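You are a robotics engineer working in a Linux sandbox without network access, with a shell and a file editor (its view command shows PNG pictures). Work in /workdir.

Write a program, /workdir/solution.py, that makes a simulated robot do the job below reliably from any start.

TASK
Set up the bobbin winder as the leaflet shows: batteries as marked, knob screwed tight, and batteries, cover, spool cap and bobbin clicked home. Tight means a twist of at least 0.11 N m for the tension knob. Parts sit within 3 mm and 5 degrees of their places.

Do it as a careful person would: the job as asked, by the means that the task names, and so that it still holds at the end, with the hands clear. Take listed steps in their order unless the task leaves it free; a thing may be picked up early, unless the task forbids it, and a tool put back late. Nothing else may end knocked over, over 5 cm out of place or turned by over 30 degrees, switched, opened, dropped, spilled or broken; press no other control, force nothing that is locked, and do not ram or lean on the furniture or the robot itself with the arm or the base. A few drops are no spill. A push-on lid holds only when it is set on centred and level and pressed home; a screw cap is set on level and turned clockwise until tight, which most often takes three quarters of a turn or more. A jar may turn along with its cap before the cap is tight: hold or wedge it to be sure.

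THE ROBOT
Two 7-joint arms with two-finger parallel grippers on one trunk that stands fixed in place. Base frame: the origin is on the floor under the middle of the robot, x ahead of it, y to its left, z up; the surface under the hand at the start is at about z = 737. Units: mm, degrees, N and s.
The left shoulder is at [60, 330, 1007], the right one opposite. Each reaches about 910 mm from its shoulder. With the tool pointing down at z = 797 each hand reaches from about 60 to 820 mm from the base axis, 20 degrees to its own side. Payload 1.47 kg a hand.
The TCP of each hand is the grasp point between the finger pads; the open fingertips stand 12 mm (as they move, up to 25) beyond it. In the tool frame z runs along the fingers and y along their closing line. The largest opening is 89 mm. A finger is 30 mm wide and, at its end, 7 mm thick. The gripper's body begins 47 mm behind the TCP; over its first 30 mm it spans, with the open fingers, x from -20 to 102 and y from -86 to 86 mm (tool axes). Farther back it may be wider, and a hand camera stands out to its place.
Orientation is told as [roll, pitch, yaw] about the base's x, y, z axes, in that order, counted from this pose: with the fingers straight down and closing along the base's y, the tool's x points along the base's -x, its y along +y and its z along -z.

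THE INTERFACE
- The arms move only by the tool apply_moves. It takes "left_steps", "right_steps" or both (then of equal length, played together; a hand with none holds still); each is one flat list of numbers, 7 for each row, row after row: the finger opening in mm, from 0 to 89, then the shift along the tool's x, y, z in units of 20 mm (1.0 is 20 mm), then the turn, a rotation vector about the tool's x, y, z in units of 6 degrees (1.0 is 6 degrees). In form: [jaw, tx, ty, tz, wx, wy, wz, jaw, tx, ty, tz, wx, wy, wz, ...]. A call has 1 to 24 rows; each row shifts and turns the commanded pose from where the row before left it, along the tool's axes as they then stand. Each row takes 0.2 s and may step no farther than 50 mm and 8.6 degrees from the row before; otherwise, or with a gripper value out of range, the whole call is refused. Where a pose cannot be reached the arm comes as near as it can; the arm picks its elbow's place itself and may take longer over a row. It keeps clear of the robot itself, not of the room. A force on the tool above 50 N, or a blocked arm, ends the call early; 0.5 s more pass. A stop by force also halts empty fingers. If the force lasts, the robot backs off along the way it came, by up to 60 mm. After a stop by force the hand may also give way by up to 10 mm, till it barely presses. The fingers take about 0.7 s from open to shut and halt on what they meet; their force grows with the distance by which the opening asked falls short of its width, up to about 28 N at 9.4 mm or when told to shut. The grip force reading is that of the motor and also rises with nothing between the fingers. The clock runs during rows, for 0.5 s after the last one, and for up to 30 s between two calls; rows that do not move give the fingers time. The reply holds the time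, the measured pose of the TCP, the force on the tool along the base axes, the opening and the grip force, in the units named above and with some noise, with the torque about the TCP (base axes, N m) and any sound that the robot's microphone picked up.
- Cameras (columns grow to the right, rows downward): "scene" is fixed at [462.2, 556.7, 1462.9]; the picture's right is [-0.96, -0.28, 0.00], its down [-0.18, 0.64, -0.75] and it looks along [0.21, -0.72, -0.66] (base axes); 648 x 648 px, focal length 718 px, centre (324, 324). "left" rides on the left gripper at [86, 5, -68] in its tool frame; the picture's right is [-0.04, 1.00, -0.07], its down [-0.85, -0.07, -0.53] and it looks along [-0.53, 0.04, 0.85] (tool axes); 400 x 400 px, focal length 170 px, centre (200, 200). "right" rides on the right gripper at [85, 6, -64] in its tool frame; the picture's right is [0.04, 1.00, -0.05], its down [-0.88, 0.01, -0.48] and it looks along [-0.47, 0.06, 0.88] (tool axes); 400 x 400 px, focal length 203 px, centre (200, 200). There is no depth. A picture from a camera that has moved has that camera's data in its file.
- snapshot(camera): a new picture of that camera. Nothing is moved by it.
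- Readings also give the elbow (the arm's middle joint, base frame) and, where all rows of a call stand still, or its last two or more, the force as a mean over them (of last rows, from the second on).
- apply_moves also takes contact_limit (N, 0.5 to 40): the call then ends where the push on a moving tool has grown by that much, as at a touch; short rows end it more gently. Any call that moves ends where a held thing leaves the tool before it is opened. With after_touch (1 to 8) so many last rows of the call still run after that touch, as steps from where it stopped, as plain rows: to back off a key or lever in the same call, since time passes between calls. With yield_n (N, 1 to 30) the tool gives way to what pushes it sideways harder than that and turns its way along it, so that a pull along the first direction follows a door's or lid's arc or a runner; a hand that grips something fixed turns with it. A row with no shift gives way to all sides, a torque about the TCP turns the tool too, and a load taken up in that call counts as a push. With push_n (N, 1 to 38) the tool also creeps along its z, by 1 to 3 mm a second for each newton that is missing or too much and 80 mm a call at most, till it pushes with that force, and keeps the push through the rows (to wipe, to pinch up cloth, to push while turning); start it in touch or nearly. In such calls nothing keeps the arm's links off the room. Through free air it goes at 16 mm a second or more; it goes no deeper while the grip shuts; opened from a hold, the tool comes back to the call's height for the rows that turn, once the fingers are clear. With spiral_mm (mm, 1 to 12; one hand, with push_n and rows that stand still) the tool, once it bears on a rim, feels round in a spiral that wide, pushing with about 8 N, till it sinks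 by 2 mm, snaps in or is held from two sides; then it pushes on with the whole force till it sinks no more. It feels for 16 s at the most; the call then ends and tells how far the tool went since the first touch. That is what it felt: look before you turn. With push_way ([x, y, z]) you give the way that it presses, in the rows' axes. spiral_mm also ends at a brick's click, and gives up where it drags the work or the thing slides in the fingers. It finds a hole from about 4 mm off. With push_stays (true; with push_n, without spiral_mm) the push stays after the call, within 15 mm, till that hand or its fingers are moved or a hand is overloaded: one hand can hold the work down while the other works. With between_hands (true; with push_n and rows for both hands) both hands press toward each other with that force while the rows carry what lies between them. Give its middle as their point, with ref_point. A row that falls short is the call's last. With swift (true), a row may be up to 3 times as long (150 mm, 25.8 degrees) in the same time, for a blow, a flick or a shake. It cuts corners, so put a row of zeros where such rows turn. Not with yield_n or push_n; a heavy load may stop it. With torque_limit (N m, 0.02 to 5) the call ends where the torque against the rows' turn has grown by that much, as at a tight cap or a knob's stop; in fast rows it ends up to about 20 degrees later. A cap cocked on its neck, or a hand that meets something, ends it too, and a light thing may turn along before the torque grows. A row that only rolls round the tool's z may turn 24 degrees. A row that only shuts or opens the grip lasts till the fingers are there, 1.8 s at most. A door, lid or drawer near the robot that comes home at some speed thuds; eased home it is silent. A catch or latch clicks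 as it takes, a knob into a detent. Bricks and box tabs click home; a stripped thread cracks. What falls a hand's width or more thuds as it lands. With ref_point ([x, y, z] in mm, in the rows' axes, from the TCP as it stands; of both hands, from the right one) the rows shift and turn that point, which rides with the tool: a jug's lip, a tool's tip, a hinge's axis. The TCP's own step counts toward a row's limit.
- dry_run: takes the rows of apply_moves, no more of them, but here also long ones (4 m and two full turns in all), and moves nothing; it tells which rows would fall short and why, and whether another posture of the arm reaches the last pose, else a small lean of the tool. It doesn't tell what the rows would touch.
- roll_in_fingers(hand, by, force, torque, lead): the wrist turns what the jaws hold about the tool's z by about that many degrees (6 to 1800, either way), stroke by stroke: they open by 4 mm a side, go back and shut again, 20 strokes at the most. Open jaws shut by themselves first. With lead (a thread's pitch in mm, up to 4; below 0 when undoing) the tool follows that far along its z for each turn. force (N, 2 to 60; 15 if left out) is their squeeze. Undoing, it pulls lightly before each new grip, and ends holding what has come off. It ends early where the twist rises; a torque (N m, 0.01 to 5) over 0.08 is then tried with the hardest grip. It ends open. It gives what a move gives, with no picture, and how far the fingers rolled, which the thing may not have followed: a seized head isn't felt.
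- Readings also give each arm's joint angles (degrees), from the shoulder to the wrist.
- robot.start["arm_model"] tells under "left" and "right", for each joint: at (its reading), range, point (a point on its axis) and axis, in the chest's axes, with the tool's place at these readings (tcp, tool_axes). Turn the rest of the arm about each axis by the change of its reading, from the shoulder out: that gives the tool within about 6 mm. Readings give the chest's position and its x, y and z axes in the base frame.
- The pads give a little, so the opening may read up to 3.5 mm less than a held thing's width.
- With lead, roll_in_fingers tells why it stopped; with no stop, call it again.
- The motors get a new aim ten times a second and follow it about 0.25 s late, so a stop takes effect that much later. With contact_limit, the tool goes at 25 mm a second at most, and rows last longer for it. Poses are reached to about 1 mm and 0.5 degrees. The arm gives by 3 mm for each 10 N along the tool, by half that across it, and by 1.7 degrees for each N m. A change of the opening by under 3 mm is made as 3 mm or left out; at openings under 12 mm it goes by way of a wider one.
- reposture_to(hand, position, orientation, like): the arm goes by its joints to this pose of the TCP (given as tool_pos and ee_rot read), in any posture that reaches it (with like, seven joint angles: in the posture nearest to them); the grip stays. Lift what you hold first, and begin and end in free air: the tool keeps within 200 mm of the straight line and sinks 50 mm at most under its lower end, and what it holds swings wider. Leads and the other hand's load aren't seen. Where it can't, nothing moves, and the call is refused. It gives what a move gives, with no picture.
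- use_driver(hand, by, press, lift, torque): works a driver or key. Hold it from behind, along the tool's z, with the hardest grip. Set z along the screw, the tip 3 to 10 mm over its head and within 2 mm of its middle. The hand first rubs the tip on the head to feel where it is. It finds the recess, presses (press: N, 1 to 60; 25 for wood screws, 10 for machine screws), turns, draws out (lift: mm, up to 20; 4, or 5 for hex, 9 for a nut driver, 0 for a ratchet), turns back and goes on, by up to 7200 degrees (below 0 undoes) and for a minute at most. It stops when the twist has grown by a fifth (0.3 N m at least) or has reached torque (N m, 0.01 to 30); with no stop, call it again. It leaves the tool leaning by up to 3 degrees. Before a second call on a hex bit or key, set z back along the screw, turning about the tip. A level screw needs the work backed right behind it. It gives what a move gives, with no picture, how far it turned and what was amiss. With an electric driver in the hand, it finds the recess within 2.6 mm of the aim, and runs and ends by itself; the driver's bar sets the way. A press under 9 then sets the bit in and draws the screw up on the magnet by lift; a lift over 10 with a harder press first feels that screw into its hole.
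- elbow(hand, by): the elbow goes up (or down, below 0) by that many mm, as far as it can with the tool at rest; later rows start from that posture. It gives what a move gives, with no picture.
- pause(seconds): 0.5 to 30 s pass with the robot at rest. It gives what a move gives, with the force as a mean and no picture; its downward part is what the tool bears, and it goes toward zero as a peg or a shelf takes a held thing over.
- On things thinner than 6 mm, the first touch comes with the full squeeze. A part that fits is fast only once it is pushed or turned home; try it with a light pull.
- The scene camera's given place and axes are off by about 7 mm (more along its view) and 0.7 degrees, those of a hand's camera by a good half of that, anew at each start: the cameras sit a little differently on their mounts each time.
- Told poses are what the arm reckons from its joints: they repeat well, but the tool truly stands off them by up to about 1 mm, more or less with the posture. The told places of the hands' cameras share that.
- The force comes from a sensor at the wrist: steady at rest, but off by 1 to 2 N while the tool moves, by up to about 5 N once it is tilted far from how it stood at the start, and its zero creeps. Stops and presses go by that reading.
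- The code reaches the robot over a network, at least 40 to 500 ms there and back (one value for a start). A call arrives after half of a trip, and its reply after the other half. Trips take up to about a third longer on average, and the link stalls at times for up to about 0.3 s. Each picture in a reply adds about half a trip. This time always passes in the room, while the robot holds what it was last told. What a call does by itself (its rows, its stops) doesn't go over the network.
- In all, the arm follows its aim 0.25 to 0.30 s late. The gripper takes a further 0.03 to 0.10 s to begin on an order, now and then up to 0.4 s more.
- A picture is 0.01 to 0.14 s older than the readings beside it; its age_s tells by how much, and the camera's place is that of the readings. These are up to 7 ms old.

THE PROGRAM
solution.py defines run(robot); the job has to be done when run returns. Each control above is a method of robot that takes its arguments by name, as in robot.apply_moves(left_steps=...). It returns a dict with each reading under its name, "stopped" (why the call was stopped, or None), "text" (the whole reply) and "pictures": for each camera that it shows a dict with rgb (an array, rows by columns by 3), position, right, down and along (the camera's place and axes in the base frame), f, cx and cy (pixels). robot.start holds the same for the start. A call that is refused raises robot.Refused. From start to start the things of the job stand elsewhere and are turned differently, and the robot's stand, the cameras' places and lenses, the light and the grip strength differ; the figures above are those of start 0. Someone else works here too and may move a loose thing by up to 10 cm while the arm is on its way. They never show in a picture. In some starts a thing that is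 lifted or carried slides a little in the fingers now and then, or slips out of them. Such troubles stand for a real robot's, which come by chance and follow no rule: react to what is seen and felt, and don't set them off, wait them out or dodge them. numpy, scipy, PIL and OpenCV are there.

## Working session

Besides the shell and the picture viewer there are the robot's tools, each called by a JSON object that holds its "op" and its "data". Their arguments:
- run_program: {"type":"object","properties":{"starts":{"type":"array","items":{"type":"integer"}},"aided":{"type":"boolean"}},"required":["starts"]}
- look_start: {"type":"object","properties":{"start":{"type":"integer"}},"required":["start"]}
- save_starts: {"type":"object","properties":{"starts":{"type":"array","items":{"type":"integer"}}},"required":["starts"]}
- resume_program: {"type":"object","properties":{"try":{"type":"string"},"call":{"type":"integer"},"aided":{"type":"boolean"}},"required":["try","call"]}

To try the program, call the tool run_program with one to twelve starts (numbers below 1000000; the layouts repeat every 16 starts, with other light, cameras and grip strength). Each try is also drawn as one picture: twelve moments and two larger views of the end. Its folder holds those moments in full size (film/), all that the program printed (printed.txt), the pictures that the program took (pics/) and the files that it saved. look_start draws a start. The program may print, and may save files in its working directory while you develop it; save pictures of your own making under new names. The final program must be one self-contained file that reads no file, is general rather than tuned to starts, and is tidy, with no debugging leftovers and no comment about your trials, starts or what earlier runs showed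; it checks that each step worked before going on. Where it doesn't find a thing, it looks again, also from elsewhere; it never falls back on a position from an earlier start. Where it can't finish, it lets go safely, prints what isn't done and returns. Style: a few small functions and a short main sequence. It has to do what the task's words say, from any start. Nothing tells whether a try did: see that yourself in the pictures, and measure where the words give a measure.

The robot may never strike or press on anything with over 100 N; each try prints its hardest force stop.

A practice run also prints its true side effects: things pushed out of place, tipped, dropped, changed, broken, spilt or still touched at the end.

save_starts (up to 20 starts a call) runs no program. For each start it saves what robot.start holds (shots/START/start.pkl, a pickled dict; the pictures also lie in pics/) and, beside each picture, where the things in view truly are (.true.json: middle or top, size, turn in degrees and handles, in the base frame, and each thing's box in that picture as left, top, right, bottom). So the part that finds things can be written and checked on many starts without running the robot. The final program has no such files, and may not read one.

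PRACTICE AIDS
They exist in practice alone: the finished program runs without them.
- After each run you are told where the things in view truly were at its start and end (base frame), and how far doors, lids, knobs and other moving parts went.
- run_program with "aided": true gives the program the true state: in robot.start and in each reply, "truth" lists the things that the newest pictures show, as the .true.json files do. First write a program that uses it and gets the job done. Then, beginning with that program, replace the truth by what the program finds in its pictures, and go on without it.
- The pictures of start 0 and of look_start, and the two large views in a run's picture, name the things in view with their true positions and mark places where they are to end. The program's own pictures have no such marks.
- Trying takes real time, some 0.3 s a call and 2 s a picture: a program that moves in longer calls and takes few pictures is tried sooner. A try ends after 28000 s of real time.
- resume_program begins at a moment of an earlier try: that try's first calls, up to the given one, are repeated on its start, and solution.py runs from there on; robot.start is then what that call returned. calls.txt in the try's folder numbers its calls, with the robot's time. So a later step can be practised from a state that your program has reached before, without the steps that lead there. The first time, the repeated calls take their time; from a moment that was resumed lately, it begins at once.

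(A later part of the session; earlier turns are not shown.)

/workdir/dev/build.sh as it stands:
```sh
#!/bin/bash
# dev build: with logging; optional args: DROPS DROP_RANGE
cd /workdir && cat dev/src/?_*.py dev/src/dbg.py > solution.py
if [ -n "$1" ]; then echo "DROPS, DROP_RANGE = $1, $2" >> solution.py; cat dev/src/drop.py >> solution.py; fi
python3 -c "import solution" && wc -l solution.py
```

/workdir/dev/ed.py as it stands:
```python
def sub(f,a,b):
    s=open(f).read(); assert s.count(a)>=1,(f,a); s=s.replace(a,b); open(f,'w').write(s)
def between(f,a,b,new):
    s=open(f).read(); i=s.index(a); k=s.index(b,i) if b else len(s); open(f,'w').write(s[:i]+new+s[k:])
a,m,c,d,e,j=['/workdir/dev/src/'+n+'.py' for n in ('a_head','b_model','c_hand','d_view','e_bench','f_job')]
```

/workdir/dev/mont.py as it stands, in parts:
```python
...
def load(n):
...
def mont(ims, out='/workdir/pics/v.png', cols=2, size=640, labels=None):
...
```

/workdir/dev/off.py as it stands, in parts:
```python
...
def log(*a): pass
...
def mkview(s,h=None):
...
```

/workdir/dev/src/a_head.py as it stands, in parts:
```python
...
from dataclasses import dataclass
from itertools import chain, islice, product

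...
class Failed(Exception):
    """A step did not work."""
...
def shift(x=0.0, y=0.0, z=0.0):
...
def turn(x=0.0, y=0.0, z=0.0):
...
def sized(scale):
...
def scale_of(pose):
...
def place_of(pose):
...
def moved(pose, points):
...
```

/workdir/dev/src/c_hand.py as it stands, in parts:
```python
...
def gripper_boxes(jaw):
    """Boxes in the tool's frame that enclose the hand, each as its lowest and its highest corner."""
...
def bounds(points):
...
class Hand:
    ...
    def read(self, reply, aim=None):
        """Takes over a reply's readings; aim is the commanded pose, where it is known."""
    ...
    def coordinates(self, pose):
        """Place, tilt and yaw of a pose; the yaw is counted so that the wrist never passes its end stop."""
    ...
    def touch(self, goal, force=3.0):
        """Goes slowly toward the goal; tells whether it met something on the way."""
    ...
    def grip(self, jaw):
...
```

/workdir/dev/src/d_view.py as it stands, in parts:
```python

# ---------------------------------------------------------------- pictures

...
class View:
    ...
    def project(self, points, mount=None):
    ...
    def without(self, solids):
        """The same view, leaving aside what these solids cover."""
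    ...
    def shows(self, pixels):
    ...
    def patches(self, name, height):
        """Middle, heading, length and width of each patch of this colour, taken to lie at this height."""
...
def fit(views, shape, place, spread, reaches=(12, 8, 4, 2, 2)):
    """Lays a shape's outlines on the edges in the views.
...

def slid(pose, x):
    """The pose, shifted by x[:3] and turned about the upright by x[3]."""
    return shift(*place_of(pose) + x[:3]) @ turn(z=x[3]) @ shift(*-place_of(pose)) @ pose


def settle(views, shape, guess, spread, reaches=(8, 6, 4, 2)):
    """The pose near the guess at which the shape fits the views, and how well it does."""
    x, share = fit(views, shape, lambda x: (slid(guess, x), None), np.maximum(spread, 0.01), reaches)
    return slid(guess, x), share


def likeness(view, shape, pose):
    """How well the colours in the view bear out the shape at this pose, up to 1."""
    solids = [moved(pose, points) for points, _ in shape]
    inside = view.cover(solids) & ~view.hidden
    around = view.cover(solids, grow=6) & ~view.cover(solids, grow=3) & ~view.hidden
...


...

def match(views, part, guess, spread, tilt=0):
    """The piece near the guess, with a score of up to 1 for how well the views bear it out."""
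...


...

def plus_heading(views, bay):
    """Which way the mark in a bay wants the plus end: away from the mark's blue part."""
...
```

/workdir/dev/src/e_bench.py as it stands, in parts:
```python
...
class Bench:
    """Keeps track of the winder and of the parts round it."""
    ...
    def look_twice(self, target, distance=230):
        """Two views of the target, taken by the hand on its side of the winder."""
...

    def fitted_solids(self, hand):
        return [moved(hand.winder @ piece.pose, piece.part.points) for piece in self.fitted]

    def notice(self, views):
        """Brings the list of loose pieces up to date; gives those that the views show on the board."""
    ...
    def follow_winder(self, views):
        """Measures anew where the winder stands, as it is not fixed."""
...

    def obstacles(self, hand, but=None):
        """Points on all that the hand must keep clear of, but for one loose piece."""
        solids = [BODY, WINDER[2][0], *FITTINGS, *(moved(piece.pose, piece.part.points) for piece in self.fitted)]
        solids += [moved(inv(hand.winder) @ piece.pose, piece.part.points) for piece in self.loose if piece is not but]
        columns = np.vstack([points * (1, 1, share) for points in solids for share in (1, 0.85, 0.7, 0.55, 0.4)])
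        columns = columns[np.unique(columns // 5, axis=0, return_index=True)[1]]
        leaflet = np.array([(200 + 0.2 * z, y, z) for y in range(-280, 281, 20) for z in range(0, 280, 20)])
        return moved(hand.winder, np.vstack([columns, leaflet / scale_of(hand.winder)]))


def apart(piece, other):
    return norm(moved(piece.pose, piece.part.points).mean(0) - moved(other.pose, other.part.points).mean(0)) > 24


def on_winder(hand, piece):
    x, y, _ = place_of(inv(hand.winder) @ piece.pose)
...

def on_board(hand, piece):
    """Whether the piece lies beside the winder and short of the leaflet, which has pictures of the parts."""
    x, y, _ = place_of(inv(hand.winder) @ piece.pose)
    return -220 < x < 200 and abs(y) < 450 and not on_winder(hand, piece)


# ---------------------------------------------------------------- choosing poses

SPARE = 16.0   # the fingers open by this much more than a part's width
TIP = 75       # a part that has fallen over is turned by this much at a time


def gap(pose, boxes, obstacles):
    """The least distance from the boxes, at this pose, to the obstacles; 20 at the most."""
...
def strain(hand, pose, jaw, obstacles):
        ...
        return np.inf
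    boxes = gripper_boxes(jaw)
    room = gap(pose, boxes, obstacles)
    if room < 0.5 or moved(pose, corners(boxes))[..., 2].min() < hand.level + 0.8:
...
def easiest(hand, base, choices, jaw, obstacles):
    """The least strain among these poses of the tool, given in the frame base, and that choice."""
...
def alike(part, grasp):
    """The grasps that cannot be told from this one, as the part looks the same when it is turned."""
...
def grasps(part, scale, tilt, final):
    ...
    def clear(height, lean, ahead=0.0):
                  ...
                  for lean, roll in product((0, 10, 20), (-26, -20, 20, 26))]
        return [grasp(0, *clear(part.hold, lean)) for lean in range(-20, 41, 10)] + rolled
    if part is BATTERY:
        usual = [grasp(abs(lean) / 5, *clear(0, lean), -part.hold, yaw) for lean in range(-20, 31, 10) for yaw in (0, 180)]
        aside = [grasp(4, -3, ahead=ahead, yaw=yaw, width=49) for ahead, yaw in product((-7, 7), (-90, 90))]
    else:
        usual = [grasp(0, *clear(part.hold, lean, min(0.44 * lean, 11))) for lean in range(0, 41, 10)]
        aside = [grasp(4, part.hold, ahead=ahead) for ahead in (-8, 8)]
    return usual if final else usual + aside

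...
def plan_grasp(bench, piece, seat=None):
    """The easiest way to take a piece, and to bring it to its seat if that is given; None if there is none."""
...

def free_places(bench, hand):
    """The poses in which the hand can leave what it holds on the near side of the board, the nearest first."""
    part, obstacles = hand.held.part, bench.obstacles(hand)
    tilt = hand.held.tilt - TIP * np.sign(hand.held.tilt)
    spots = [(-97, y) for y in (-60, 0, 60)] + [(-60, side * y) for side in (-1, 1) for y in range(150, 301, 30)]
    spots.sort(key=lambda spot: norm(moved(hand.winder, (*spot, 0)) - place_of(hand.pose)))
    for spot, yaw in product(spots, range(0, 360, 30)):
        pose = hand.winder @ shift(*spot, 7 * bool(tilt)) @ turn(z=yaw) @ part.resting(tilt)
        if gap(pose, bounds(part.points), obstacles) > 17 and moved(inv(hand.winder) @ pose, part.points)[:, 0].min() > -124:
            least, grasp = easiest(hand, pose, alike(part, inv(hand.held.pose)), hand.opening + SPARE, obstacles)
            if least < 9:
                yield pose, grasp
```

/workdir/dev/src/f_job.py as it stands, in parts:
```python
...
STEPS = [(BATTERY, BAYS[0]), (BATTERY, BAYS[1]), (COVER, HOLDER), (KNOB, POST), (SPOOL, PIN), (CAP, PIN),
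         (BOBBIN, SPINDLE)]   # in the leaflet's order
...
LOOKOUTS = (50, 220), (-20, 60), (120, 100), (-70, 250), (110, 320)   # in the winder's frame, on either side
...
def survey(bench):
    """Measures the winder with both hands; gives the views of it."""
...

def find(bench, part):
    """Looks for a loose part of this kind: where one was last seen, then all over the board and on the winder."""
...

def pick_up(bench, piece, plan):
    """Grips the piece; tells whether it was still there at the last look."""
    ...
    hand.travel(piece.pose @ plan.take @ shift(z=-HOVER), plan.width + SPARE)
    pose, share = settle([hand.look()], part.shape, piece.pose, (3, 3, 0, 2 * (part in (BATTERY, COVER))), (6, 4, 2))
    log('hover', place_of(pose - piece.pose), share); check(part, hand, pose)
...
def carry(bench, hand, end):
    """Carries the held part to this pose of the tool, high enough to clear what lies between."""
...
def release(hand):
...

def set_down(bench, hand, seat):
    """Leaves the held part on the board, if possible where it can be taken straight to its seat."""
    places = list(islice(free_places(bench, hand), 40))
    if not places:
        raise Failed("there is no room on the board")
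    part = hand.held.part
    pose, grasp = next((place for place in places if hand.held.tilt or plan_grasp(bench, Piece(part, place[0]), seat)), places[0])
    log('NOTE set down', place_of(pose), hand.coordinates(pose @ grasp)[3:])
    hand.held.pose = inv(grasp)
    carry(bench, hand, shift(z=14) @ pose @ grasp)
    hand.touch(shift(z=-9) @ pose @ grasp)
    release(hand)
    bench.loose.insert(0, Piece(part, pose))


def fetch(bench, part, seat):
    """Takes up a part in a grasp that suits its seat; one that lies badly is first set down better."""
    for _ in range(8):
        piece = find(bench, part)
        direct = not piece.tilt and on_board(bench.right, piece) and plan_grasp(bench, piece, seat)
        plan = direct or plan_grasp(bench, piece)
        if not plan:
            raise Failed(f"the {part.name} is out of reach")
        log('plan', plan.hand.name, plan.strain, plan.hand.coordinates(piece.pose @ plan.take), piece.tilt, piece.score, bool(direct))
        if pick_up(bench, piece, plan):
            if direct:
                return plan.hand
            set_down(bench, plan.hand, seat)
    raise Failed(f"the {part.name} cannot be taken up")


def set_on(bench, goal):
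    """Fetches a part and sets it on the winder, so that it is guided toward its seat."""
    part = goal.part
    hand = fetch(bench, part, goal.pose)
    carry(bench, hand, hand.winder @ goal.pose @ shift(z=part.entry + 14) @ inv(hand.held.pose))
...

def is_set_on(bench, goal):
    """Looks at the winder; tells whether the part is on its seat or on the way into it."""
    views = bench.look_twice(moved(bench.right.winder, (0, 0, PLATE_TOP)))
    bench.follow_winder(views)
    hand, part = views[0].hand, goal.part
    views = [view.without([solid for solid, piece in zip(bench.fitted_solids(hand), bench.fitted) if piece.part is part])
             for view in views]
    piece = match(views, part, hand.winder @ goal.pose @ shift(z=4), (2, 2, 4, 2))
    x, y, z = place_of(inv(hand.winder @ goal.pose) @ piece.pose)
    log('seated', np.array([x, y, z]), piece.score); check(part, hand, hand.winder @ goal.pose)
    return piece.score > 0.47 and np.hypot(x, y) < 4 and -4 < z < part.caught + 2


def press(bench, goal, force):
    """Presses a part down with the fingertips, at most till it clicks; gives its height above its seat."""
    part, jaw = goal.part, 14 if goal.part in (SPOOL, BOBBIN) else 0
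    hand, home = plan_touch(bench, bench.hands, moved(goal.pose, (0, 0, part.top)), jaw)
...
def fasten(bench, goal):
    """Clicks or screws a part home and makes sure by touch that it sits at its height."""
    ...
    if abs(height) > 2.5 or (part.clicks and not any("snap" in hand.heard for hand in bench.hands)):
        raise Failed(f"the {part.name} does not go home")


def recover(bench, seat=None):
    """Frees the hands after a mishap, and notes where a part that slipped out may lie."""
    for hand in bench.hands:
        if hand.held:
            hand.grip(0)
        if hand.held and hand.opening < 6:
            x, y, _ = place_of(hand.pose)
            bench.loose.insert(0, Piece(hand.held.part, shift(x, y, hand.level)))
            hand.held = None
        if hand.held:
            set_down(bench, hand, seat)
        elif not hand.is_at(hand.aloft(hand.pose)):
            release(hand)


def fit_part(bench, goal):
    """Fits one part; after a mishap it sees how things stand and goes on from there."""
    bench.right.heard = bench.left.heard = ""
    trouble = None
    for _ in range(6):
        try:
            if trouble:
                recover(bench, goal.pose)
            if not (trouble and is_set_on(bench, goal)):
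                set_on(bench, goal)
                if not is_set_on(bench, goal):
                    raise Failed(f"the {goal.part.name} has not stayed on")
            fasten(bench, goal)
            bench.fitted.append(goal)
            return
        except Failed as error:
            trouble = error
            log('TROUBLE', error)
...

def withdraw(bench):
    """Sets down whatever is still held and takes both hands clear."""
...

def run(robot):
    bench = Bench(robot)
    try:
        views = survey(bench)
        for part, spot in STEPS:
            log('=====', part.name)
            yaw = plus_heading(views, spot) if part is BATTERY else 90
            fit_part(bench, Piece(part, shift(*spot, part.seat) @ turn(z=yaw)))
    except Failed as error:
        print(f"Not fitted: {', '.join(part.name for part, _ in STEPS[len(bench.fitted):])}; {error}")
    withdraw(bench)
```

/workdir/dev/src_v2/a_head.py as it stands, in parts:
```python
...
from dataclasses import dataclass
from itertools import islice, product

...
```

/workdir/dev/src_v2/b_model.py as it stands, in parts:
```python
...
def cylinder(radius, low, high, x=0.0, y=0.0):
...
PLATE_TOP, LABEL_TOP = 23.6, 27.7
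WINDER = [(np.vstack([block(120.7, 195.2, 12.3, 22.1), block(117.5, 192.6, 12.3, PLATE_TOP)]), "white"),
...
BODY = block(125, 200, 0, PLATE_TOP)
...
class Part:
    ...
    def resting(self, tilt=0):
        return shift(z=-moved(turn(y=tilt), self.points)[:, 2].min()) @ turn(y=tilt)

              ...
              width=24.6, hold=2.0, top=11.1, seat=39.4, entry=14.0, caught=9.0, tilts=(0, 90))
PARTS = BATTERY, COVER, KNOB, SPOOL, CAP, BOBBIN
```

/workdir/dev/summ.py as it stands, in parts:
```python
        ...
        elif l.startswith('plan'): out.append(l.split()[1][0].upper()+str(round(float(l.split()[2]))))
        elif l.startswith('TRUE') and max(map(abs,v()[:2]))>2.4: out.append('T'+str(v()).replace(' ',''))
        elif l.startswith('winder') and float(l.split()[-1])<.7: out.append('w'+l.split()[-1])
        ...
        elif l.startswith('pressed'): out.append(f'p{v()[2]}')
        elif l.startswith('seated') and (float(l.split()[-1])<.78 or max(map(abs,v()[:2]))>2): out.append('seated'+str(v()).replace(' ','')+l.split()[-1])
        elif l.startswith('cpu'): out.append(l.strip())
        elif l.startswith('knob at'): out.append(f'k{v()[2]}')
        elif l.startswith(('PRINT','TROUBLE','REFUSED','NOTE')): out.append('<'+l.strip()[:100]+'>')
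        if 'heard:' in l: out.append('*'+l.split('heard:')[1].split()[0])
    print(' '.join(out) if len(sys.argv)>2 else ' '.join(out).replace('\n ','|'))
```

```bash
cd /workdir && grep -n "shot\|TROUBLE" runs/017_start20/log.txt | cut -c1-60 | sed -n '10,50p' | tr '\n' ';'; echo; grep -n -B12 "left the tool" runs/017_start20/log.txt | grep "^[0-9]*.#" | cut -c1-250 | head -24; grep -B10 "TROUBLE the left hand falls" runs/017_start20/log.txt | cut -c1-250; echo; grep -m1 -B8 "TROUBLE something" runs/017_start21/log.txt | cut -c1-300; grep "TRUE tension" runs/017_start23/log.txt | head -5| cut -c1-150;  grep -n "shot\|TROUBLE\|====" runs/017_start23/log.txt | cut -c1-50 | sed -n '52,75p' | tr '\n' ';'
```

```text
57:#48 shot 9 left look_at<look_twice;60:#51 shot 10 left look_at<look_twice;66:#55 shot 11 left pick_up<fetch;76:TROUBLE dropped;87:#72 shot 12 right look_at<look_twice;90:#75 shot 13 right look_at<look_twice;98:#80 shot 14 left look_at<look_twice;101:#83 shot 15 left look_at<look_twice;107:#87 shot 16 left pick_up<fetch;113:TROUBLE stopped in row 5 (left hand): the held thing lef;124:#101 shot 17 right look_at<look_twice;127:#104 shot 18 right look_at<look_twice;135:#109 shot 19 left look_at<look_twice;138:#112 shot 20 left look_at<look_twice;144:#116 shot 21 left pick_up<fetch;151:TROUBLE stopped in row 11 (left hand): the held thing le;162:#131 shot 22 right look_at<look_twice;165:#134 shot 23 right look_at<look_twice;171:#137 shot 24 right look_at<look_twice;174:#140 shot 25 right look_at<look_twice;180:#145 shot 26 left look_at<look_twice;183:#148 shot 27 left look_at<look_twice;189:#152 shot 28 left pick_up<fetch;199:TROUBLE the left hand falls short of its pose;215:#174 shot 29 right look_at<look_twice;218:#177 shot 30 right look_at<look_twice;225:#180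 shot 31 right look_at<look_twice;228:#183 shot 32 right look_at<look_twice;234:#187 shot 33 right pick_up<fetch;241:#192 shot 34 right set_on<fit_part;292:#232 shot 35 right look_at<look_twice;295:#235 shot 36 right look_at<look_twice;
100-#82 t127.6 l apply2  [634.4, 178.1, 897.0] [20.8, 14.1, -136.7] F [0.4, -0.4, -0.3] M [0.03, 0.03, 0.01] jaw 88.8 0.1 q [32, 15, -17, 120, 10, 20, 48]
101-#83 shot 15 left look_at<look_twice
104-#84 t130.9 l apply1  [634.4, 178.1, 897.1] [20.8, 14.1, -136.7] F [0.7, -0.3, -0.2] M [0.02, 0.07, 0.0] jaw 39.9 0.1 q [32, 15, -17, 120, 10, 20, 48]
105-#85 t132.8 l repos0  [699.5, 166.0, 890.4] [0.1, 0.2, -161.2] F [0.2, 0.1, 0.3] M [-0.02, 0.01, 0.01] jaw 39.9 0.0 q [14, 42, 0, 68, 0, 68, 33]
106-#86 t134.3 l apply4  [698.7, 165.6, 815.6] [-0.1, -0.1, -161.1] F [0.0, 0.0, 0.4] M [-0.02, 0.0, 0.0] jaw 39.9 0.0 q [14, 46, 0, 73, 0, 59, 33]
107-#87 shot 16 left pick_up<fetch
110-#88 t140.1 l apply24 {'contact_limit': 5} [698.7, 165.6, 772.2] [-0.1, -0.1, -160.6] F [-0.1, 0.0, 0.2] M [-0.01, -0.02, 0.0] jaw 39.9 0.0 q [14, 50, 0, 74, 0, 54, 33]
111-#89 t141.2 l apply1  [698.7, 165.6, 772.5] [-0.1, 0.0, -160.6] F [0.0, 0.0, 0.5] M [-0.01, -0.01, 0.01] jaw 23.5 27.5 q [14, 50, 0, 74, 0, 54, 33]
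112:#90 t142.7 l apply5  [697.9, 165.7, 829.6] [-0.1, -0.1, -160.6] F [0.0, -0.1, 0.1] M [0.0, -0.01, 0.0] jaw 0.0 22.4 q [14, 45, 0, 73, 0, 61, 33] stopped in row 5 (left hand): the held thing left the tool; the commanded pose is now the measured on
138-#112 shot 20 left look_at<look_twice
141-#113 t176.2 l apply1  [633.3, 177.4, 896.8] [20.8, 14.0, -136.8] F [0.6, 0.0, -0.1] M [-0.02, 0.08, -0.02] jaw 39.9 0.1 q [32, 15, -17, 120, 10, 20, 47]
142-#114 t178.1 l repos0  [698.6, 168.3, 890.3] [0.0, 0.0, -161.0] F [0.5, 0.1, 0.2] M [-0.02, 0.07, 0.0] jaw 39.9 0.0 q [14, 42, 0, 69, 0, 68, 33]
143-#115 t179.7 l apply4  [698.1, 167.7, 816.2] [0.0, 0.1, -160.9] F [0.2, -0.2, -0.1] M [0.02, 0.02, 0.0] jaw 39.9 0.0 q [14, 46, 0, 74, 0, 59, 33]
144-#116 shot 21 left pick_up<fetch
147-#117 t185.5 l apply24 {'contact_limit': 5} [698.1, 167.7, 770.5] [0.0, 0.0, -160.9] F [0.4, 0.2, -0.1] M [-0.03, 0.06, 0.0] jaw 39.9 0.2 q [14, 50, 0, 75, 0, 54, 33]
148-#118 t186.6 l apply1  [698.1, 167.7, 770.6] [0.0, 0.0, -160.9] F [0.4, 0.1, 0.2] M [-0.03, 0.05, 0.0] jaw 23.1 27.8 q [14, 50, 0, 75, 0, 54, 33]
149-#119 t188.3 l apply5  [697.4, 167.7, 827.4] [0.0, 0.0, -160.9] F [0.3, 0.2, -0.3] M [-0.05, 0.05, -0.01] jaw 23.1 28.1 q [14, 45, 0, 74, 0, 60, 33]
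150:#120 t191.2 l apply11  [690.8, 3.3, 829.4] [5.1, -0.1, -95.1] F [0.1, -1.4, 2.6] M [-0.01, 0.02, -0.02] jaw 0.0 22.4 q [34, 55, -11, 58, 8, 62, 109] stopped in row 11 (left hand): the held thing left the tool; the commanded pose is now the measur
#152 shot 28 left pick_up<fetch
hover [1.08, -0.01, -0.0] 0.64
TRUE battery true-est [-1.43, -0.83, 0.58] dyaw 0 tilt 1 in winder [22.19, 295.61, 12.77] winder true-est [-0.84, -0.57, 0.2] 0.2
#153 t243.8 l apply24 {'contact_limit': 5} [709.1, 307.1, 772.5] [0.1, 0.2, 174.7] F [0.0, 0.3, 0.1] M [-0.05, -0.01, 0.0] jaw 39.7 0.1 q [2, 48, 0, 79, 0, 52, -3]
#154 t245.1 l apply1  [709.1, 307.2, 772.5] [0.0, 0.2, 174.7] F [-0.2, 0.4, 0.5] M [-0.02, -0.01, -0.01] jaw 23.5 27.7 q [2, 48, 0, 79, 0, 52, -3]
#155 t246.8 l apply5  [708.8, 307.2, 830.0] [0.1, 0.2, 174.7] F [0.2, 0.2, -0.4] M [-0.04, 0.03, -0.01] jaw 23.5 28.4 q [2, 43, 0, 77, 0, 59, -3]
#156 t251.1 l apply18  [693.2, 9.1, 831.1] [-4.9, -0.3, 84.9] F [-0.2, 4.7, 2.8] M [0.08, 0.05, 0.01] jaw 23.5 28.2 q [18, 55, 16, 57, -17, 64, -60]
#157 t252.2 l apply2  [692.4, 8.7, 831.0] [-5.1, -0.5, 85.2] F [1.1, 7.4, 3.7] M [0.16, -0.02, 0.06] jaw 23.5 28.3 q [18, 55, 16, 58, -18, 63, -59]
#158 t253.3 l apply2  [688.8, 2.8, 829.3] [-5.4, 0.3, 84.6] F [0.0, 4.2, 2.9] M [0.08, 0.01, 0.02] jaw 23.5 28.0 q [18, 54, 17, 60, -17, 62, -59]
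#159 t254.4 l apply2  [688.3, 3.4, 826.8] [-4.7, 0.5, 84.5] F [0.4, 0.6, -0.3] M [-0.03, 0.06, 0.0] jaw 23.5 28.3 q [18, 55, 17, 59, -17, 62, -60]
TROUBLE the left hand falls short of its pose

plan left 11.63 [745.35, 86.29, 790.62, -1.48, -9.89, -8.5] 0 0.82 True
#139 t253.8 l apply1  [686.0, 104.0, 912.8] [20.9, 13.8, -142.0] F [0.3, 0.2, 0.2] M [-0.02, 0.05, -0.01] jaw 42.8 0.0 q [25, 25, -6, 101, 5, 28, 51]
#140 t255.8 l repos0  [737.5, 87.3, 907.7] [0.2, 10.1, 171.4] F [0.4, 0.3, 0.0] M [-0.04, 0.05, 0.0] jaw 42.8 0.0 q [19, 47, 1, 59, -3, 62, 13]
#141 t257.5 l apply4  [737.0, 87.5, 835.0] [-0.1, 9.9, 171.5] F [0.5, 0.4, 0.3] M [-0.06, 0.08, -0.02] jaw 42.8 0.0 q [21, 51, -1, 65, -1, 53, 12]
#142 shot 22 left pick_up<fetch
hover [-0.01, -0.57, -0.0] 0.79
TRUE battery true-est [0.24, 0.79, -0.38] dyaw 0 tilt 11 in winder [23.56, 112.95, 12.38] winder true-est [-0.01, 0.0, -0.45] -0.56
#143 t262.7 l apply24 {'contact_limit': 5} [743.1, 86.6, 806.3] [0.0, 9.8, 172.0] F [0.3, 0.4, 1.1] M [-0.06, 0.04, -0.01] jaw 42.8 0.7 q [20, 55, -1, 63, -1, 52, 13] stopped in row 18 (left hand): the force on the tool changed by as much as was asked; the commanded pose now lies on the row's line, 
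TROUBLE something is in the way of the battery
TRUE tension knob true-est [-0.08, 0.43, 0.38] dyaw 66 tilt 0 in winder [-3.1, -177.64, 9.14] winder true-est [0.71, 0.32, 0.11] 0.8
TRUE tension knob true-est [20.3, -145.46, -34.12] dyaw 91 tilt 180 in winder [-15.73, -144.93, 9.14] winder true-est [0.57, 0.31, 0.11] 0.85
TRUE tension knob true-est [1.0, 1.65, 0.38] dyaw 131 tilt 180 in winder [-15.73, -144.93, 9.14] winder true-est [0.57, 0.31, 0.11] 0.85
TRUE tension knob true-est [0.25, 0.86, 1.08] dyaw 43 tilt 180 in winder [-33.44, 3.63, 70.05] winder true-est [1.04, 0.86, 0.11] 0.77
TRUE tension knob true-est [-63.96, -2.38, -34.12] dyaw 13 tilt 180 in winder [-98.48, 0.7, 9.14] winder true-est [0.3, 1.33, 0.11] 0.74
385:#304 shot 44 right pick_up<fetch;395:TROUBLE dropped;404:#319 shot 45 right look_at<look_twice;407:#322 shot 46 right look_at<look_twice;413:#325 shot 47 right look_at<look_twice;416:#328 shot 48 right look_at<look_twice;422:#332 shot 49 right pick_up<fetch;429:#337 shot 50 right set_on<fit_part;469:TROUBLE the tension knob does not go on;482:#377 shot 51 right look_at<look_twice;485:#380 shot 52 right look_at<look_twice;491:#383 shot 53 right look_at<look_twice;494:#386 shot 54 right look_at<look_twice;500:#390 shot 55 right pick_up<fetch;507:#395 shot 56 right set_on<fit_part;546:TROUBLE the tension knob does not go on;559:#434 shot 57 right look_at<look_twice;562:#437 shot 58 right look_at<look_twice;568:#440 shot 59 right look_at<look_twice;571:#443 shot 60 right look_at<look_twice;577:#447 shot 61 right pick_up<fetch;584:#452 shot 62 right set_on<fit_part;622:TROUBLE the tension knob does not go on;635:#490 shot 63 right look_at<look_twice;
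```

```bash
cd /workdir && python3 - <<'E'
import sys; sys.path.insert(0,'dev')
from mont import *
A,B,C=load('17:20'),load('17:21'),load('17:23')
L=[('20/22',A[22]),('20/23',A[23]),('21/21',B[21]),('21/22',B[22]),('23/44',C[44]),('23/49',C[49]),('23/43',C[43]),('23/47',C[47]),('23/48',C[48])]
mont([s['rgb'][40:300,70:330] for _,s in L],cols=3,size=400,labels=[n for n,_ in L])
E
```

```text
(no output)
```

View /workdir/pics/v.png

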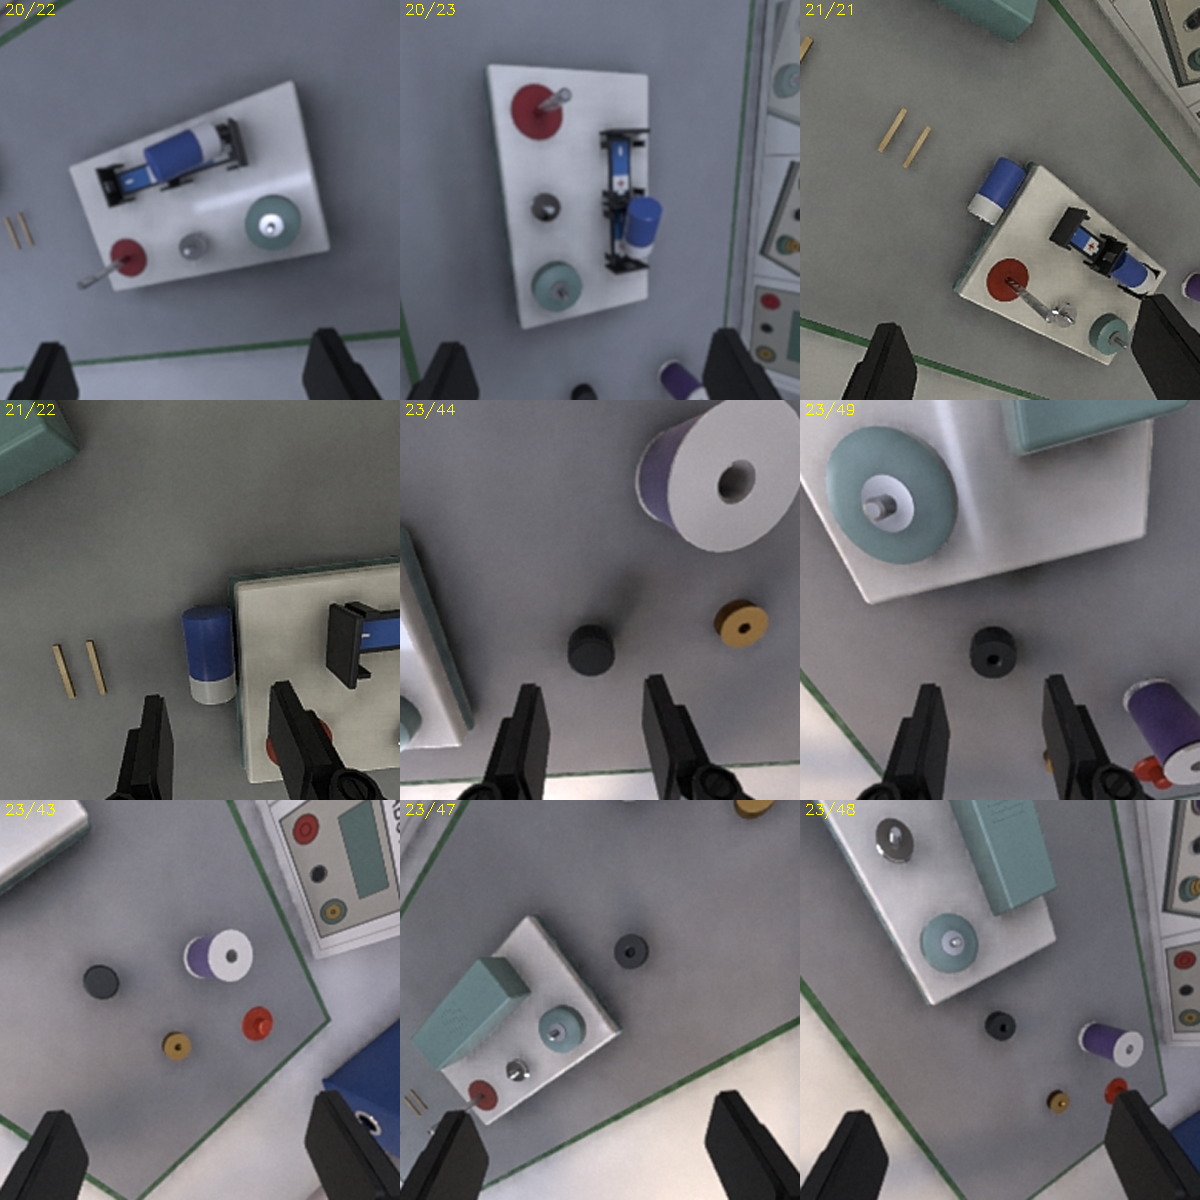

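```bash
cd /workdir/dev && python3 - <<'E'
from ed import *
# 6-DoF settle
between(d,'def slid(pose, x):','def likeness','''def slid(pose, x):
    """The pose, shifted by x[:3] and turned about the upright by x[3]."""
    return shift(*place_of(pose) + x[:3]) @ turn(z=x[3]) @ shift(*-place_of(pose)) @ pose


def settle(views, shape, guess, spread, tipping=0, reaches=(8, 6, 4, 2)):
    """The pose near the guess at which the shape fits the views, and how well it does."""
    def place(x):
        return slid(guess, x) @ turn(*x[4:]), None

    x, share = fit(views, shape, place, np.maximum([*spread, tipping, tipping], 0.01), reaches)
    return place(x)[0], share


''')
sub(j,"2 * (part in (BATTERY, COVER))), (6, 4, 2))","2 * (part in (BATTERY, COVER))), reaches=(6, 4, 2))")
between(d,'def match(','def plus_heading','''def match(views, part, guess, spread, tilt=0, tipping=0):
    """The piece near the guess, with a score of up to 1 for how well the views bear it out."""
    pose, share = settle(views, part.shape, guess, spread, tipping)
    score = (share + np.mean([likeness(view, part.shape, pose) for view in views])) / 2 - 0.05 * bool(tilt)
    if part is KNOB and not tilt and shows_hole(views, pose @ shift(z=KNOB.top)):
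        pose, tilt = pose @ KNOB.resting(180), 180
    return Piece(part, pose, tilt, score)


def shows_hole(views, face):
    """Whether the middle of a face is darker than the ring round it."""
    middle, ring = (np.mean([view.tone("white", view.project(moved(face, cylinder(radius, 0, 0)))) for view in views])
                    for radius in (1.5, 7))
    return middle < 0.8 * ring


def spot_parts(views, part, floor=0.0):
    """All that may be a part of this kind, lying on the board or on something about this high."""
    hand = views[0].hand
    for view, tilt, (points, tone) in product(views, part.tilts, part.shape[:2 if part is SPOOL else 1]):
        rest = sized(scale_of(hand.winder)) @ shift(z=floor) @ part.resting(tilt)
        middle, (wide, long) = moved(rest, points).mean(0), sorted(np.ptp(moved(rest, points)[:, :2], axis=0))
        high = np.ptp(moved(rest, part.points)[:, 2])
        for at, yaw, length, width in view.patches(tone, hand.level + middle[2]):
            if 0.6 * long < length < 1.3 * long + 1.5 * high and 0.5 * wide < width < 1.3 * wide + high:
                for flip in range(0, 360, 90 if tilt else 180 if part is BATTERY else 360):
                    guess = shift(*at, hand.level) @ turn(z=yaw + flip) @ shift(-middle[0]) @ rest
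                    yield match(views, part, guess, (6, 6, 6 if floor else 0, 20), tilt, 10 if floor else 0)


''')
between(e,'    def obstacles','def apart','''    def obstacles(self, hand, but=None):
        """Points on all that the hand must keep clear of, but for one loose piece."""
        solids = [BODY, WINDER[2][0], *FITTINGS, *(moved(piece.pose, piece.part.points) for piece in self.fitted)]
        solids += [moved(inv(hand.winder) @ piece.pose, piece.part.points) for piece in self.loose if piece is not but]
        sides = [points * (1, 1, share) for points in solids for share in (1, 0.85, 0.7, 0.55, 0.4)]
        tops = [points + share * (points.mean(0) - points) * (1, 1, 0) for points in solids for share in np.arange(0, 1, 0.05)]
        points = np.vstack(sides + tops)
        points = points[np.unique(points // 5, axis=0, return_index=True)[1]]
        leaflet = np.array([(200 + 0.2 * z, y, z) for y in range(-280, 281, 20) for z in range(0, 280, 20)])
        return moved(hand.winder, np.vstack([points[points[:, 2] > 1], leaflet / scale_of(hand.winder)]))


''')
between(j,'def run(robot)',None,'''def run(robot):
    bench = Bench(robot)
    try:
        for goal in read_goals(survey(bench)):
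            log('=====', goal.part.name)
            fit_part(bench, goal)
    except Failed as error:
        print(f"Not fitted: {', '.join(part.name for part, _ in STEPS[len(bench.fitted):])}; {error}")
    withdraw(bench)
''')
sub(j,'def find(bench, part):','''def read_goals(views):
    """The pieces as they are to sit on the winder, the batteries turned as the marks in their bays show."""
    return [Piece(part, shift(*spot, part.seat) @ turn(z=plus_heading(views, spot) if part is BATTERY else 90))
            for part, spot in STEPS]


def find(bench, part):''')
sub(a,'import chain, islice','import islice')
E
cat > exp/onw.py <<'E'
import sys; sys.path.insert(0,'/workdir/dev')
from off import *
def two(run,i):
    S=load(run); v=mkview(S[i]); return [v,mkview(S[i+1],v.hand)]
if __name__=='__main__':
  for run,i,part in (('17:20',22,BATTERY),('17:20',24,BATTERY),('17:20',29,BATTERY),('17:20',31,BATTERY),('17:20',12,BATTERY),('17:23',45,KNOB),('17:23',47,KNOB),('17:23',42,KNOB)):
    V=two(run,i); h=V[0].hand; t=time.time()
    P=sorted(((p,f) for f in (0,12,PLATE_TOP,38,52) for p in spot_parts(V,part,f)),key=lambda p:-p[0].score)
    P=[p for p in P if on_winder(h,p[0])][:2]+[p for p in P if not on_winder(h,p[0])][:1]
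    print(run,i,round(time.time()-t,1),*[(f,p.tilt,place_of(inv(h.winder)@p.pose).round().tolist(),round(float(p.score),2)) for p,f in P])
E
python3 exp/onw.py
```

```text
17:20 22 3.1 (52, 0, [37.0, -22.0, 52.0], 0.54) (38, 0, [37.0, -21.0, 49.0], 0.54) (0, 0, [21.0, 297.0, 12.0], 0.52)
17:20 24 2.8 (38, 0, [37.0, -20.0, 47.0], 0.65) (23.6, 0, [37.0, -19.0, 46.0], 0.64) (0, 0, [20.0, 297.0, 12.0], 0.51)
17:20 29 4.2 (12, 0, [39.0, -77.0, 40.0], 0.67) (38, 0, [39.0, -77.0, 42.0], 0.67) (0, 0, [-97.0, -2.0, 12.0], 0.75)
17:20 31 3.8 (38, 0, [26.0, -27.0, 46.0], 0.69) (23.6, 0, [36.0, -30.0, 37.0], 0.61) (12, 0, [-121.0, 11.0, 11.0], 0.76)
17:20 12 4.1 (23.6, 0, [35.0, 32.0, 33.0], 0.36) (38, 0, [27.0, 44.0, 50.0], 0.35) (0, 0, [23.0, 145.0, 12.0], 0.61)
17:23 45 1.3 (52, 90, [-37.0, -90.0, 67.0], 0.35) (52, 90, [-21.0, -93.0, 69.0], 0.33) (0, 180, [-14.0, -145.0, 17.0], 0.97)
17:23 47 1.6 (0, 0, [35.0, -42.0, -0.0], 0.38) (23.6, 90, [29.0, -68.0, 39.0], 0.36) (0, 180, [-13.0, -145.0, 17.0], 0.98)
17:23 42 1.5 (0, 90, [31.0, -99.0, 13.0], 0.35) (0, 90, [-18.0, -98.0, 13.0], 0.31) (0, 0, [1.0, -178.0, 0.0], 0.97)
```

```bash
cd /workdir/dev && python3 - <<'E'
from ed import *
sub(d,'''                    yield match(views, part, guess, (6, 6, 6 if floor else 0, 20), tilt, 10 if floor else 0)
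''','''                    yield match(views, part, guess, (6, 6, 6 if floor else 0, 20), tilt, 10 if floor else 0)


def spot_strays(views, part):
    """All that may be a part of this kind that has fallen onto the winder or leans on it."""
    for piece in (piece for floor in (PLATE_TOP / 2, 30, 52) for piece in spot_parts(views, part, floor)):
        if is_raised(views[0].hand, piece) and all(likeness(view, part.shape, piece.pose) > 0.25 for view in views):
            yield piece


def is_raised(hand, piece):
    return (moved(inv(hand.winder) @ piece.pose, piece.part.points)[:, 2].mean()
            > moved(piece.part.resting(piece.tilt), piece.part.points)[:, 2].mean() + 4)
''')
between(e,'    def notice(self','        log(','''    def notice(self, views, fallen=None):
        """Brings the list of loose pieces up to date; gives those that the views show.

        A part that may have fallen is sought on the winder as well as on the board.
        """
        hand, seen = views[0].hand, []
        views = [view.without(self.fitted_solids(hand, fallen)) for view in views]
        beside = [view.without([moved(hand.winder, BODY), *self.fitted_solids(hand)]) for view in views]
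        due = {part for part, _ in STEPS[len(self.fitted):]}
        pieces = [piece for part in due for piece in spot_parts(beside, part) if piece.score > 0.55]
        pieces += [piece for piece in spot_strays(views, fallen) if piece.score > 0.48] if fallen else []
        for piece in sorted(pieces, key=lambda piece: -piece.score):
            if on_board(hand, piece) and all(apart(piece, other) for other in seen):
                seen.append(piece)
        self.loose = seen + [piece for piece in self.loose if all(apart(piece, other) for other in seen) and not all(
            view.shows(view.project(moved(piece.pose, piece.part.points))).mean() > 0.6 for view in views)]
''')
sub(e,'''    def fitted_solids(self, hand):
        return [moved(hand.winder @ piece.pose, piece.part.points) for piece in self.fitted]''','''    def fitted_solids(self, hand, only=None):
        return [moved(hand.winder @ piece.pose, piece.part.points) for piece in self.fitted if only in (None, piece.part)]''')
between(e,'def on_winder','# -------','''def on_board(hand, piece):
    """Whether the piece lies round the winder and short of the leaflet, which has pictures of the parts."""
    x, y, _ = place_of(inv(hand.winder) @ piece.pose)
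    return -220 < x < 200 and abs(y) < 450


''')
sub(e,'''    boxes = gripper_boxes(jaw)
    room''','''    if moved(inv(hand.winder) @ pose, (0, 0, -247))[1] < WALL_SIDE:
        return np.inf
    boxes = gripper_boxes(jaw)
    room''')
sub(e,'''SPARE = 16.0   # the fingers open by this much more than a part's width
TIP = 75       # a part that has fallen over is turned by this much at a time
''','''SPARE = 16.0       # the fingers open by this much more than a part's width
TIP = 75           # a part that has fallen over is turned by this much at a time
WALL_SIDE = -400   # the wrist stays within this y of the winder, clear of the wall and the binder
''')
sub(e,'''        return [grasp(0, *clear(part.hold, lean)) for lean in range(-20, 41, 10)] + rolled''','''        return [grasp(0, *clear(part.hold, lean)) for lean in range(-20, 41, 10)] + rolled + [grasp(8, 25.5)]''')
sub(e,'''        aside = [grasp(4, -3, ahead=ahead, yaw=yaw, width=49) for ahead, yaw in product((-7, 7), (-90, 90))]
''','''        aside = [grasp(4, height, 0, ahead, yaw=yaw, width=49) for height, ahead, yaw in product((-3, 2), (-7, 7), (-90, 90))]
''')
sub(e,'''        aside = [grasp(4, part.hold, ahead=ahead) for ahead in (-8, 8)]
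    return usual if final else usual + aside''','''        aside = []
    aside += [grasp(4, part.hold + up, 0, ahead, yaw=yaw) for up, ahead, yaw in product((0, 4), (-9, 0, 9), (0, 180))]
    return usual if final else usual + aside''')
s=open(j).read()
i=s.index('STEPS = '); k=s.index('HOVER = ')
open(j,'w').write(s[:i]+s[k:])
sub(m,'PARTS = BATTERY, COVER, KNOB, SPOOL, CAP, BOBBIN\n','\n'+s[i:k])
between(j,'def find(bench','def pick_up','''def find(bench, part, fallen):
    """Looks for a loose part of this kind: where one was last seen, then all over the board."""
    sides = (1, -1) if part in (BATTERY, COVER) else (-1, 1)
    places = [place_of(piece.pose) for piece in bench.loose if piece.part is part]
    places += [moved(bench.right.winder, (x, side * y, 0)) for (x, y), side in product(LOOKOUTS, sides)]
    best, best_rank = None, 0
    for place in places:
        for piece in bench.notice(bench.look_twice(place), part if fallen else None):
            rank = piece.score + 0.4 * is_raised(bench.right, piece)
            if piece.part is part and rank > best_rank:
                best, best_rank = piece, rank
        if best_rank > 0.7:
            break
    if not best:
        raise Failed(f"the {part.name} is not to be found")
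    bench.loose = [best] + [other for other in bench.loose if apart(best, other)]
    return best


''')
between(j,'def set_down','def set_on','''def set_down(bench, hand, seat):
    """Leaves the held part on the board, if possible where it can be taken straight to its seat."""
    places = list(islice(free_places(bench, hand), 40))
    if not places:
        raise Failed("there is no room on the board")
    piece, end = next((place for place in places if hand.held.tilt or plan_grasp(bench, place[0], seat)), places[0])
    log('NOTE set down', place_of(inv(hand.winder) @ piece.pose).round(), hand.coordinates(end)[3:].round())
    carry(bench, hand, shift(z=14) @ end)
    hand.touch(shift(z=-9) @ end)
    release(hand)
    bench.loose.insert(0, piece)
    return piece


def fetch(bench, goal, fallen):
    """Takes up a part in a grasp that suits its seat; one that lies badly is first set down better."""
    part, piece = goal.part, None
    for _ in range(10):
        piece = piece or find(bench, part, fallen)
        direct = not piece.tilt and not is_raised(bench.right, piece) and plan_grasp(bench, piece, goal.pose)
        plan = direct or plan_grasp(bench, piece)
        if not plan:
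            raise Failed(f"the {part.name} is out of reach")
        log('plan', plan.hand.name, plan.strain, plan.hand.coordinates(piece.pose @ plan.take), piece.tilt, piece.score, bool(direct))
        taken = pick_up(bench, piece, plan)
        if taken and direct:
            return plan.hand
        piece = taken and set_down(bench, plan.hand, goal.pose)
        if piece and not piece.tilt:
            piece = None
    raise Failed(f"the {part.name} cannot be taken up")


''')
sub(j,'def set_on(bench, goal):','def set_on(bench, goal, fallen):')
sub(j,'fetch(bench, part, goal.pose)','fetch(bench, goal, fallen)')
between(j,'def is_set_on','def press','''def is_set_on(bench, goal):
    """Looks at the winder; tells whether the part is on its seat or on the way into it."""
    views = bench.look_twice(moved(bench.right.winder, (0, 0, PLATE_TOP)))
    bench.follow_winder(views)
    hand, part = views[0].hand, goal.part
    others = bench.fitted_solids(hand, part)
    piece = match([view.without(others) for view in views], part, hand.winder @ goal.pose @ shift(z=4), (2, 2, 4, 2))
    x, y, z = place_of(inv(hand.winder @ goal.pose) @ piece.pose)
    log('seated', np.array([x, y, z]), piece.score); check(part, hand, hand.winder @ goal.pose)
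    if piece.score > 0.47 and np.hypot(x, y) < 4 and -4 < z < part.caught + 2:
        return True
    bench.notice(views, fallen=part)
    return False


''')
between(j,'def fit_part','def withdraw','''def fit_part(bench, goal):
    """Fits one part; after each round it sees how things stand and goes on from there."""
    bench.right.heard = bench.left.heard = ""
    trouble = Failed(f"the {goal.part.name} does not stay on")
    for tried in range(9):
        try:
            recover(bench, goal.pose)
            if tried and is_set_on(bench, goal):
                return fasten(bench, goal)
            set_on(bench, goal, fallen=tried > 0)
        except Failed as error:
            trouble = error
            log('TROUBLE', error)
    raise trouble


''')
sub(j,'''        raise Failed(f"the {part.name} does not go home")
''','''        raise Failed(f"the {part.name} does not go home")
    bench.fitted.append(goal)
''')
between(j,'def recover','def fit_part','''def recover(bench, seat=None):
    """Frees the hands, and notes where a part that slipped out may lie."""
    for hand in bench.hands:
        if hand.held:
            hand.grip(0)
        if hand.held and hand.opening < 6:
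            x, y, _ = place_of(hand.pose)
            bench.loose.insert(0, Piece(hand.held.part, shift(x, y, hand.level)))
            hand.held = None
        if hand.held:
            set_down(bench, hand, seat)
        elif hand.opening > hand.jaw + 3:
            release(hand)


''')
between(e,'def free_places',None,'''def free_places(bench, hand):
    """Where the hand can leave what it holds, the nearest first: the piece as it will lie, and the tool's pose."""
    part, obstacles = hand.held.part, bench.obstacles(hand)
    tilt = hand.held.tilt - TIP * np.sign(hand.held.tilt)
    rest = min(part.tilts, key=lambda stable: abs(stable - tilt))
    spots = [(-97, y) for y in (-60, 0, 60)] + [(-60, side * y) for side in (-1, 1) for y in range(150, 301, 30)]
    spots.sort(key=lambda spot: norm(moved(hand.winder, (*spot, 0)) - place_of(hand.pose)))
    for spot, yaw in product(spots, range(0, 360, 30)):
        ground = hand.winder @ shift(*spot) @ turn(z=yaw)
        pose = ground @ shift(z=7 * bool(tilt)) @ part.resting(tilt)
        if gap(pose, bounds(part.points), obstacles) > 17 and moved(inv(hand.winder) @ pose, part.points)[:, 0].min() > -124:
            least, grasp = easiest(hand, pose, alike(part, inv(hand.held.pose)), hand.opening + SPARE, obstacles)
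            if least < 9:
                yield Piece(part, ground @ part.resting(rest), rest), pose @ grasp
''')
sub(m,'''        return shift(z=-moved(turn(y=tilt), self.points)[:, 2].min()) @ turn(y=tilt)''','''        """Its pose when it lies at this tilt on the level, with its middle over the origin."""
        points = moved(turn(y=tilt), self.points)
        return shift(-points[:, 0].mean() * bool(tilt), 0, -points[:, 2].min()) @ turn(y=tilt)''')
E
cd .. && sed -i "s/elif l.startswith('TRUE') and max(map(abs,v()\[:2\]))>2.4: out.append('T'+str(v()).replace(' ',''))/elif l.startswith('TRUE') and max(map(abs,v()[:2]))>2.4: out.append(('T'+str(v()) if not prev.startswith('seated') else '@'+str([round(x) for x in v(1)])+'t'+l.split('tilt')[1].split()[0]).replace(' ',''))/; s/        if 'heard:' in l/        prev=l\n        if 'heard:' in l/; s/l.strip()\[:100\]/l.strip().replace('TROUBLE','!').replace('NOTE ','').replace('.0','')[:70]/; s/float(l.split()\[-1\])<.78 or max(map(abs,v()\[:2\]))>2)/.4<float(l.split()[-1])<.62)/" dev/summ.py && dev/build.sh "range(7)" "(0.1,0.9)"
```

```text
1199 solution.py
```

{"op": "run_program", "data": {"starts": [20,21,23], "aided": true}}

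```text
start 20: the program ran to its end; ended at 1372 s after 668 calls; force stops 0; side effects: none; picture: runs/018_start20/film.png
truly, at the start (base frame, mm): large thread spool middle [743.0, -179.0, 766.0], turned 168.0 degrees; battery middle [702.0, 224.0, 752.0], turned 175.0 degrees; battery middle [709.0, 307.0, 752.0], turned -5.0 degrees; battery cover middle [803.0, 251.0, 756.0], turned 12.0 degrees; tension knob middle [640.0, -157.0, 749.0], turned -26.0 degrees; spool cap middle [723.0, -231.0, 748.0], turned 100.0 degrees; large bobbin middle [608.0, -205.0, 745.0], turned -135.0 degrees; orange thread reel middle [534.0, 772.0, 749.0], turned -95.0 degrees; pattern binder middle [847.0, -510.0, 890.0], turned -105.0 degrees; case middle [743.0, 778.0, 757.0], turned -95.0 degrees; bobbin winder middle [664.0, 32.0, 783.0], turned -95.0 degrees
truly, at the end (base frame, mm): large thread spool middle [743.0, -179.0, 766.0], turned 168.0 degrees; battery middle [697.0, 54.0, 778.0], turned -94.0 degrees; battery middle [692.0, 3.0, 778.0], turned -94.0 degrees; battery cover middle [596.0, -104.0, 756.0], turned -5.0 degrees; tension knob middle [640.0, -157.0, 749.0], turned -26.0 degrees; spool cap middle [723.0, -231.0, 748.0], turned 100.0 degrees; large bobbin middle [608.0, -205.0, 745.0], turned -135.0 degrees; bobbin winder middle [665.0, 31.0, 783.0], turned -96.0 degrees; pattern binder middle [847.0, -510.0, 890.0], turned -105.0 degrees; green-edged project board middle [684.0, 30.0, 737.0], turned -95.0 degrees
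Not fitted: cover, tension knob, spool, spool cap, bobbin; the cover does not go on

start 21: the program ran to its end; ended at 914 s after 447 calls; force stops 0; side effects: none; picture: runs/018_start21/film.png
truly, at the start (base frame, mm): large thread spool middle [760.0, -229.0, 783.0], turned -113.0 degrees; battery middle [755.0, 165.0, 768.0], turned 172.0 degrees; battery middle [767.0, 249.0, 768.0], turned -8.0 degrees; battery cover middle [869.0, 185.0, 773.0], turned -80.0 degrees; tension knob middle [661.0, -207.0, 764.0], turned 58.0 degrees; spool cap middle [766.0, -302.0, 764.0], turned 76.0 degrees; large bobbin middle [639.0, -282.0, 761.0], turned -62.0 degrees; orange thread reel middle [611.0, 717.0, 764.0], turned -98.0 degrees; bobbin winder middle [708.0, -28.0, 803.0], turned -98.0 degrees; green-edged project board middle [728.0, -31.0, 752.0], turned -98.0 degrees
truly, at the end (base frame, mm): large thread spool middle [760.0, -229.0, 783.0], turned -113.0 degrees; battery middle [737.0, -60.0, 797.0], turned -97.0 degrees; battery middle [745.0, -4.0, 797.0], turned -97.0 degrees; battery cover middle [831.0, 22.0, 773.0], turned -82.0 degrees; tension knob middle [661.0, -207.0, 764.0], turned 58.0 degrees; spool cap middle [766.0, -302.0, 764.0], turned 76.0 degrees; large bobbin middle [639.0, -282.0, 761.0], turned -62.0 degrees; bobbin winder middle [708.0, -28.0, 803.0], turned -98.0 degrees
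Not fitted: cover, tension knob, spool, spool cap, bobbin; the cover is out of reach

start 23: the program ran to its end; ended at 1689 s after 770 calls; force stops 0; side effects: none; picture: runs/018_start23/film.png
truly, at the start (base frame, mm): large thread spool middle [722.0, -263.0, 783.0], turned 56.0 degrees; battery middle [656.0, 153.0, 769.0], turned 1.0 degrees; battery middle [655.0, 241.0, 769.0], turned 1.0 degrees; battery cover middle [736.0, 213.0, 773.0], turned -107.0 degrees; tension knob middle [640.0, -227.0, 765.0], turned 174.0 degrees; spool cap middle [734.0, -352.0, 765.0], turned 122.0 degrees; large bobbin middle [654.0, -309.0, 762.0], turned 3.0 degrees; bobbin winder middle [640.0, -51.0, 802.0], turned -89.0 degrees; green-edged project board middle [659.0, -51.0, 754.0], turned -89.0 degrees
truly, at the end (base frame, mm): large thread spool middle [722.0, -263.0, 783.0], turned 56.0 degrees; battery middle [672.0, -77.0, 796.0], turned -90.0 degrees; battery middle [671.0, -24.0, 796.0], turned -91.0 degrees; battery cover middle [580.0, 96.0, 773.0], turned -179.0 degrees; tension knob middle [640.0, -227.0, 765.0], turned 174.0 degrees; spool cap middle [734.0, -352.0, 765.0], turned 122.0 degrees; large bobbin middle [654.0, -309.0, 762.0], turned 3.0 degrees; bobbin winder middle [640.0, -51.0, 802.0], turned -89.0 degrees; green-edged project board middle [659.0, -51.0, 754.0], turned -89.0 degrees
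Not fitted: cover, tension knob, spool, spool cap, bobbin; the cover does not go on
```

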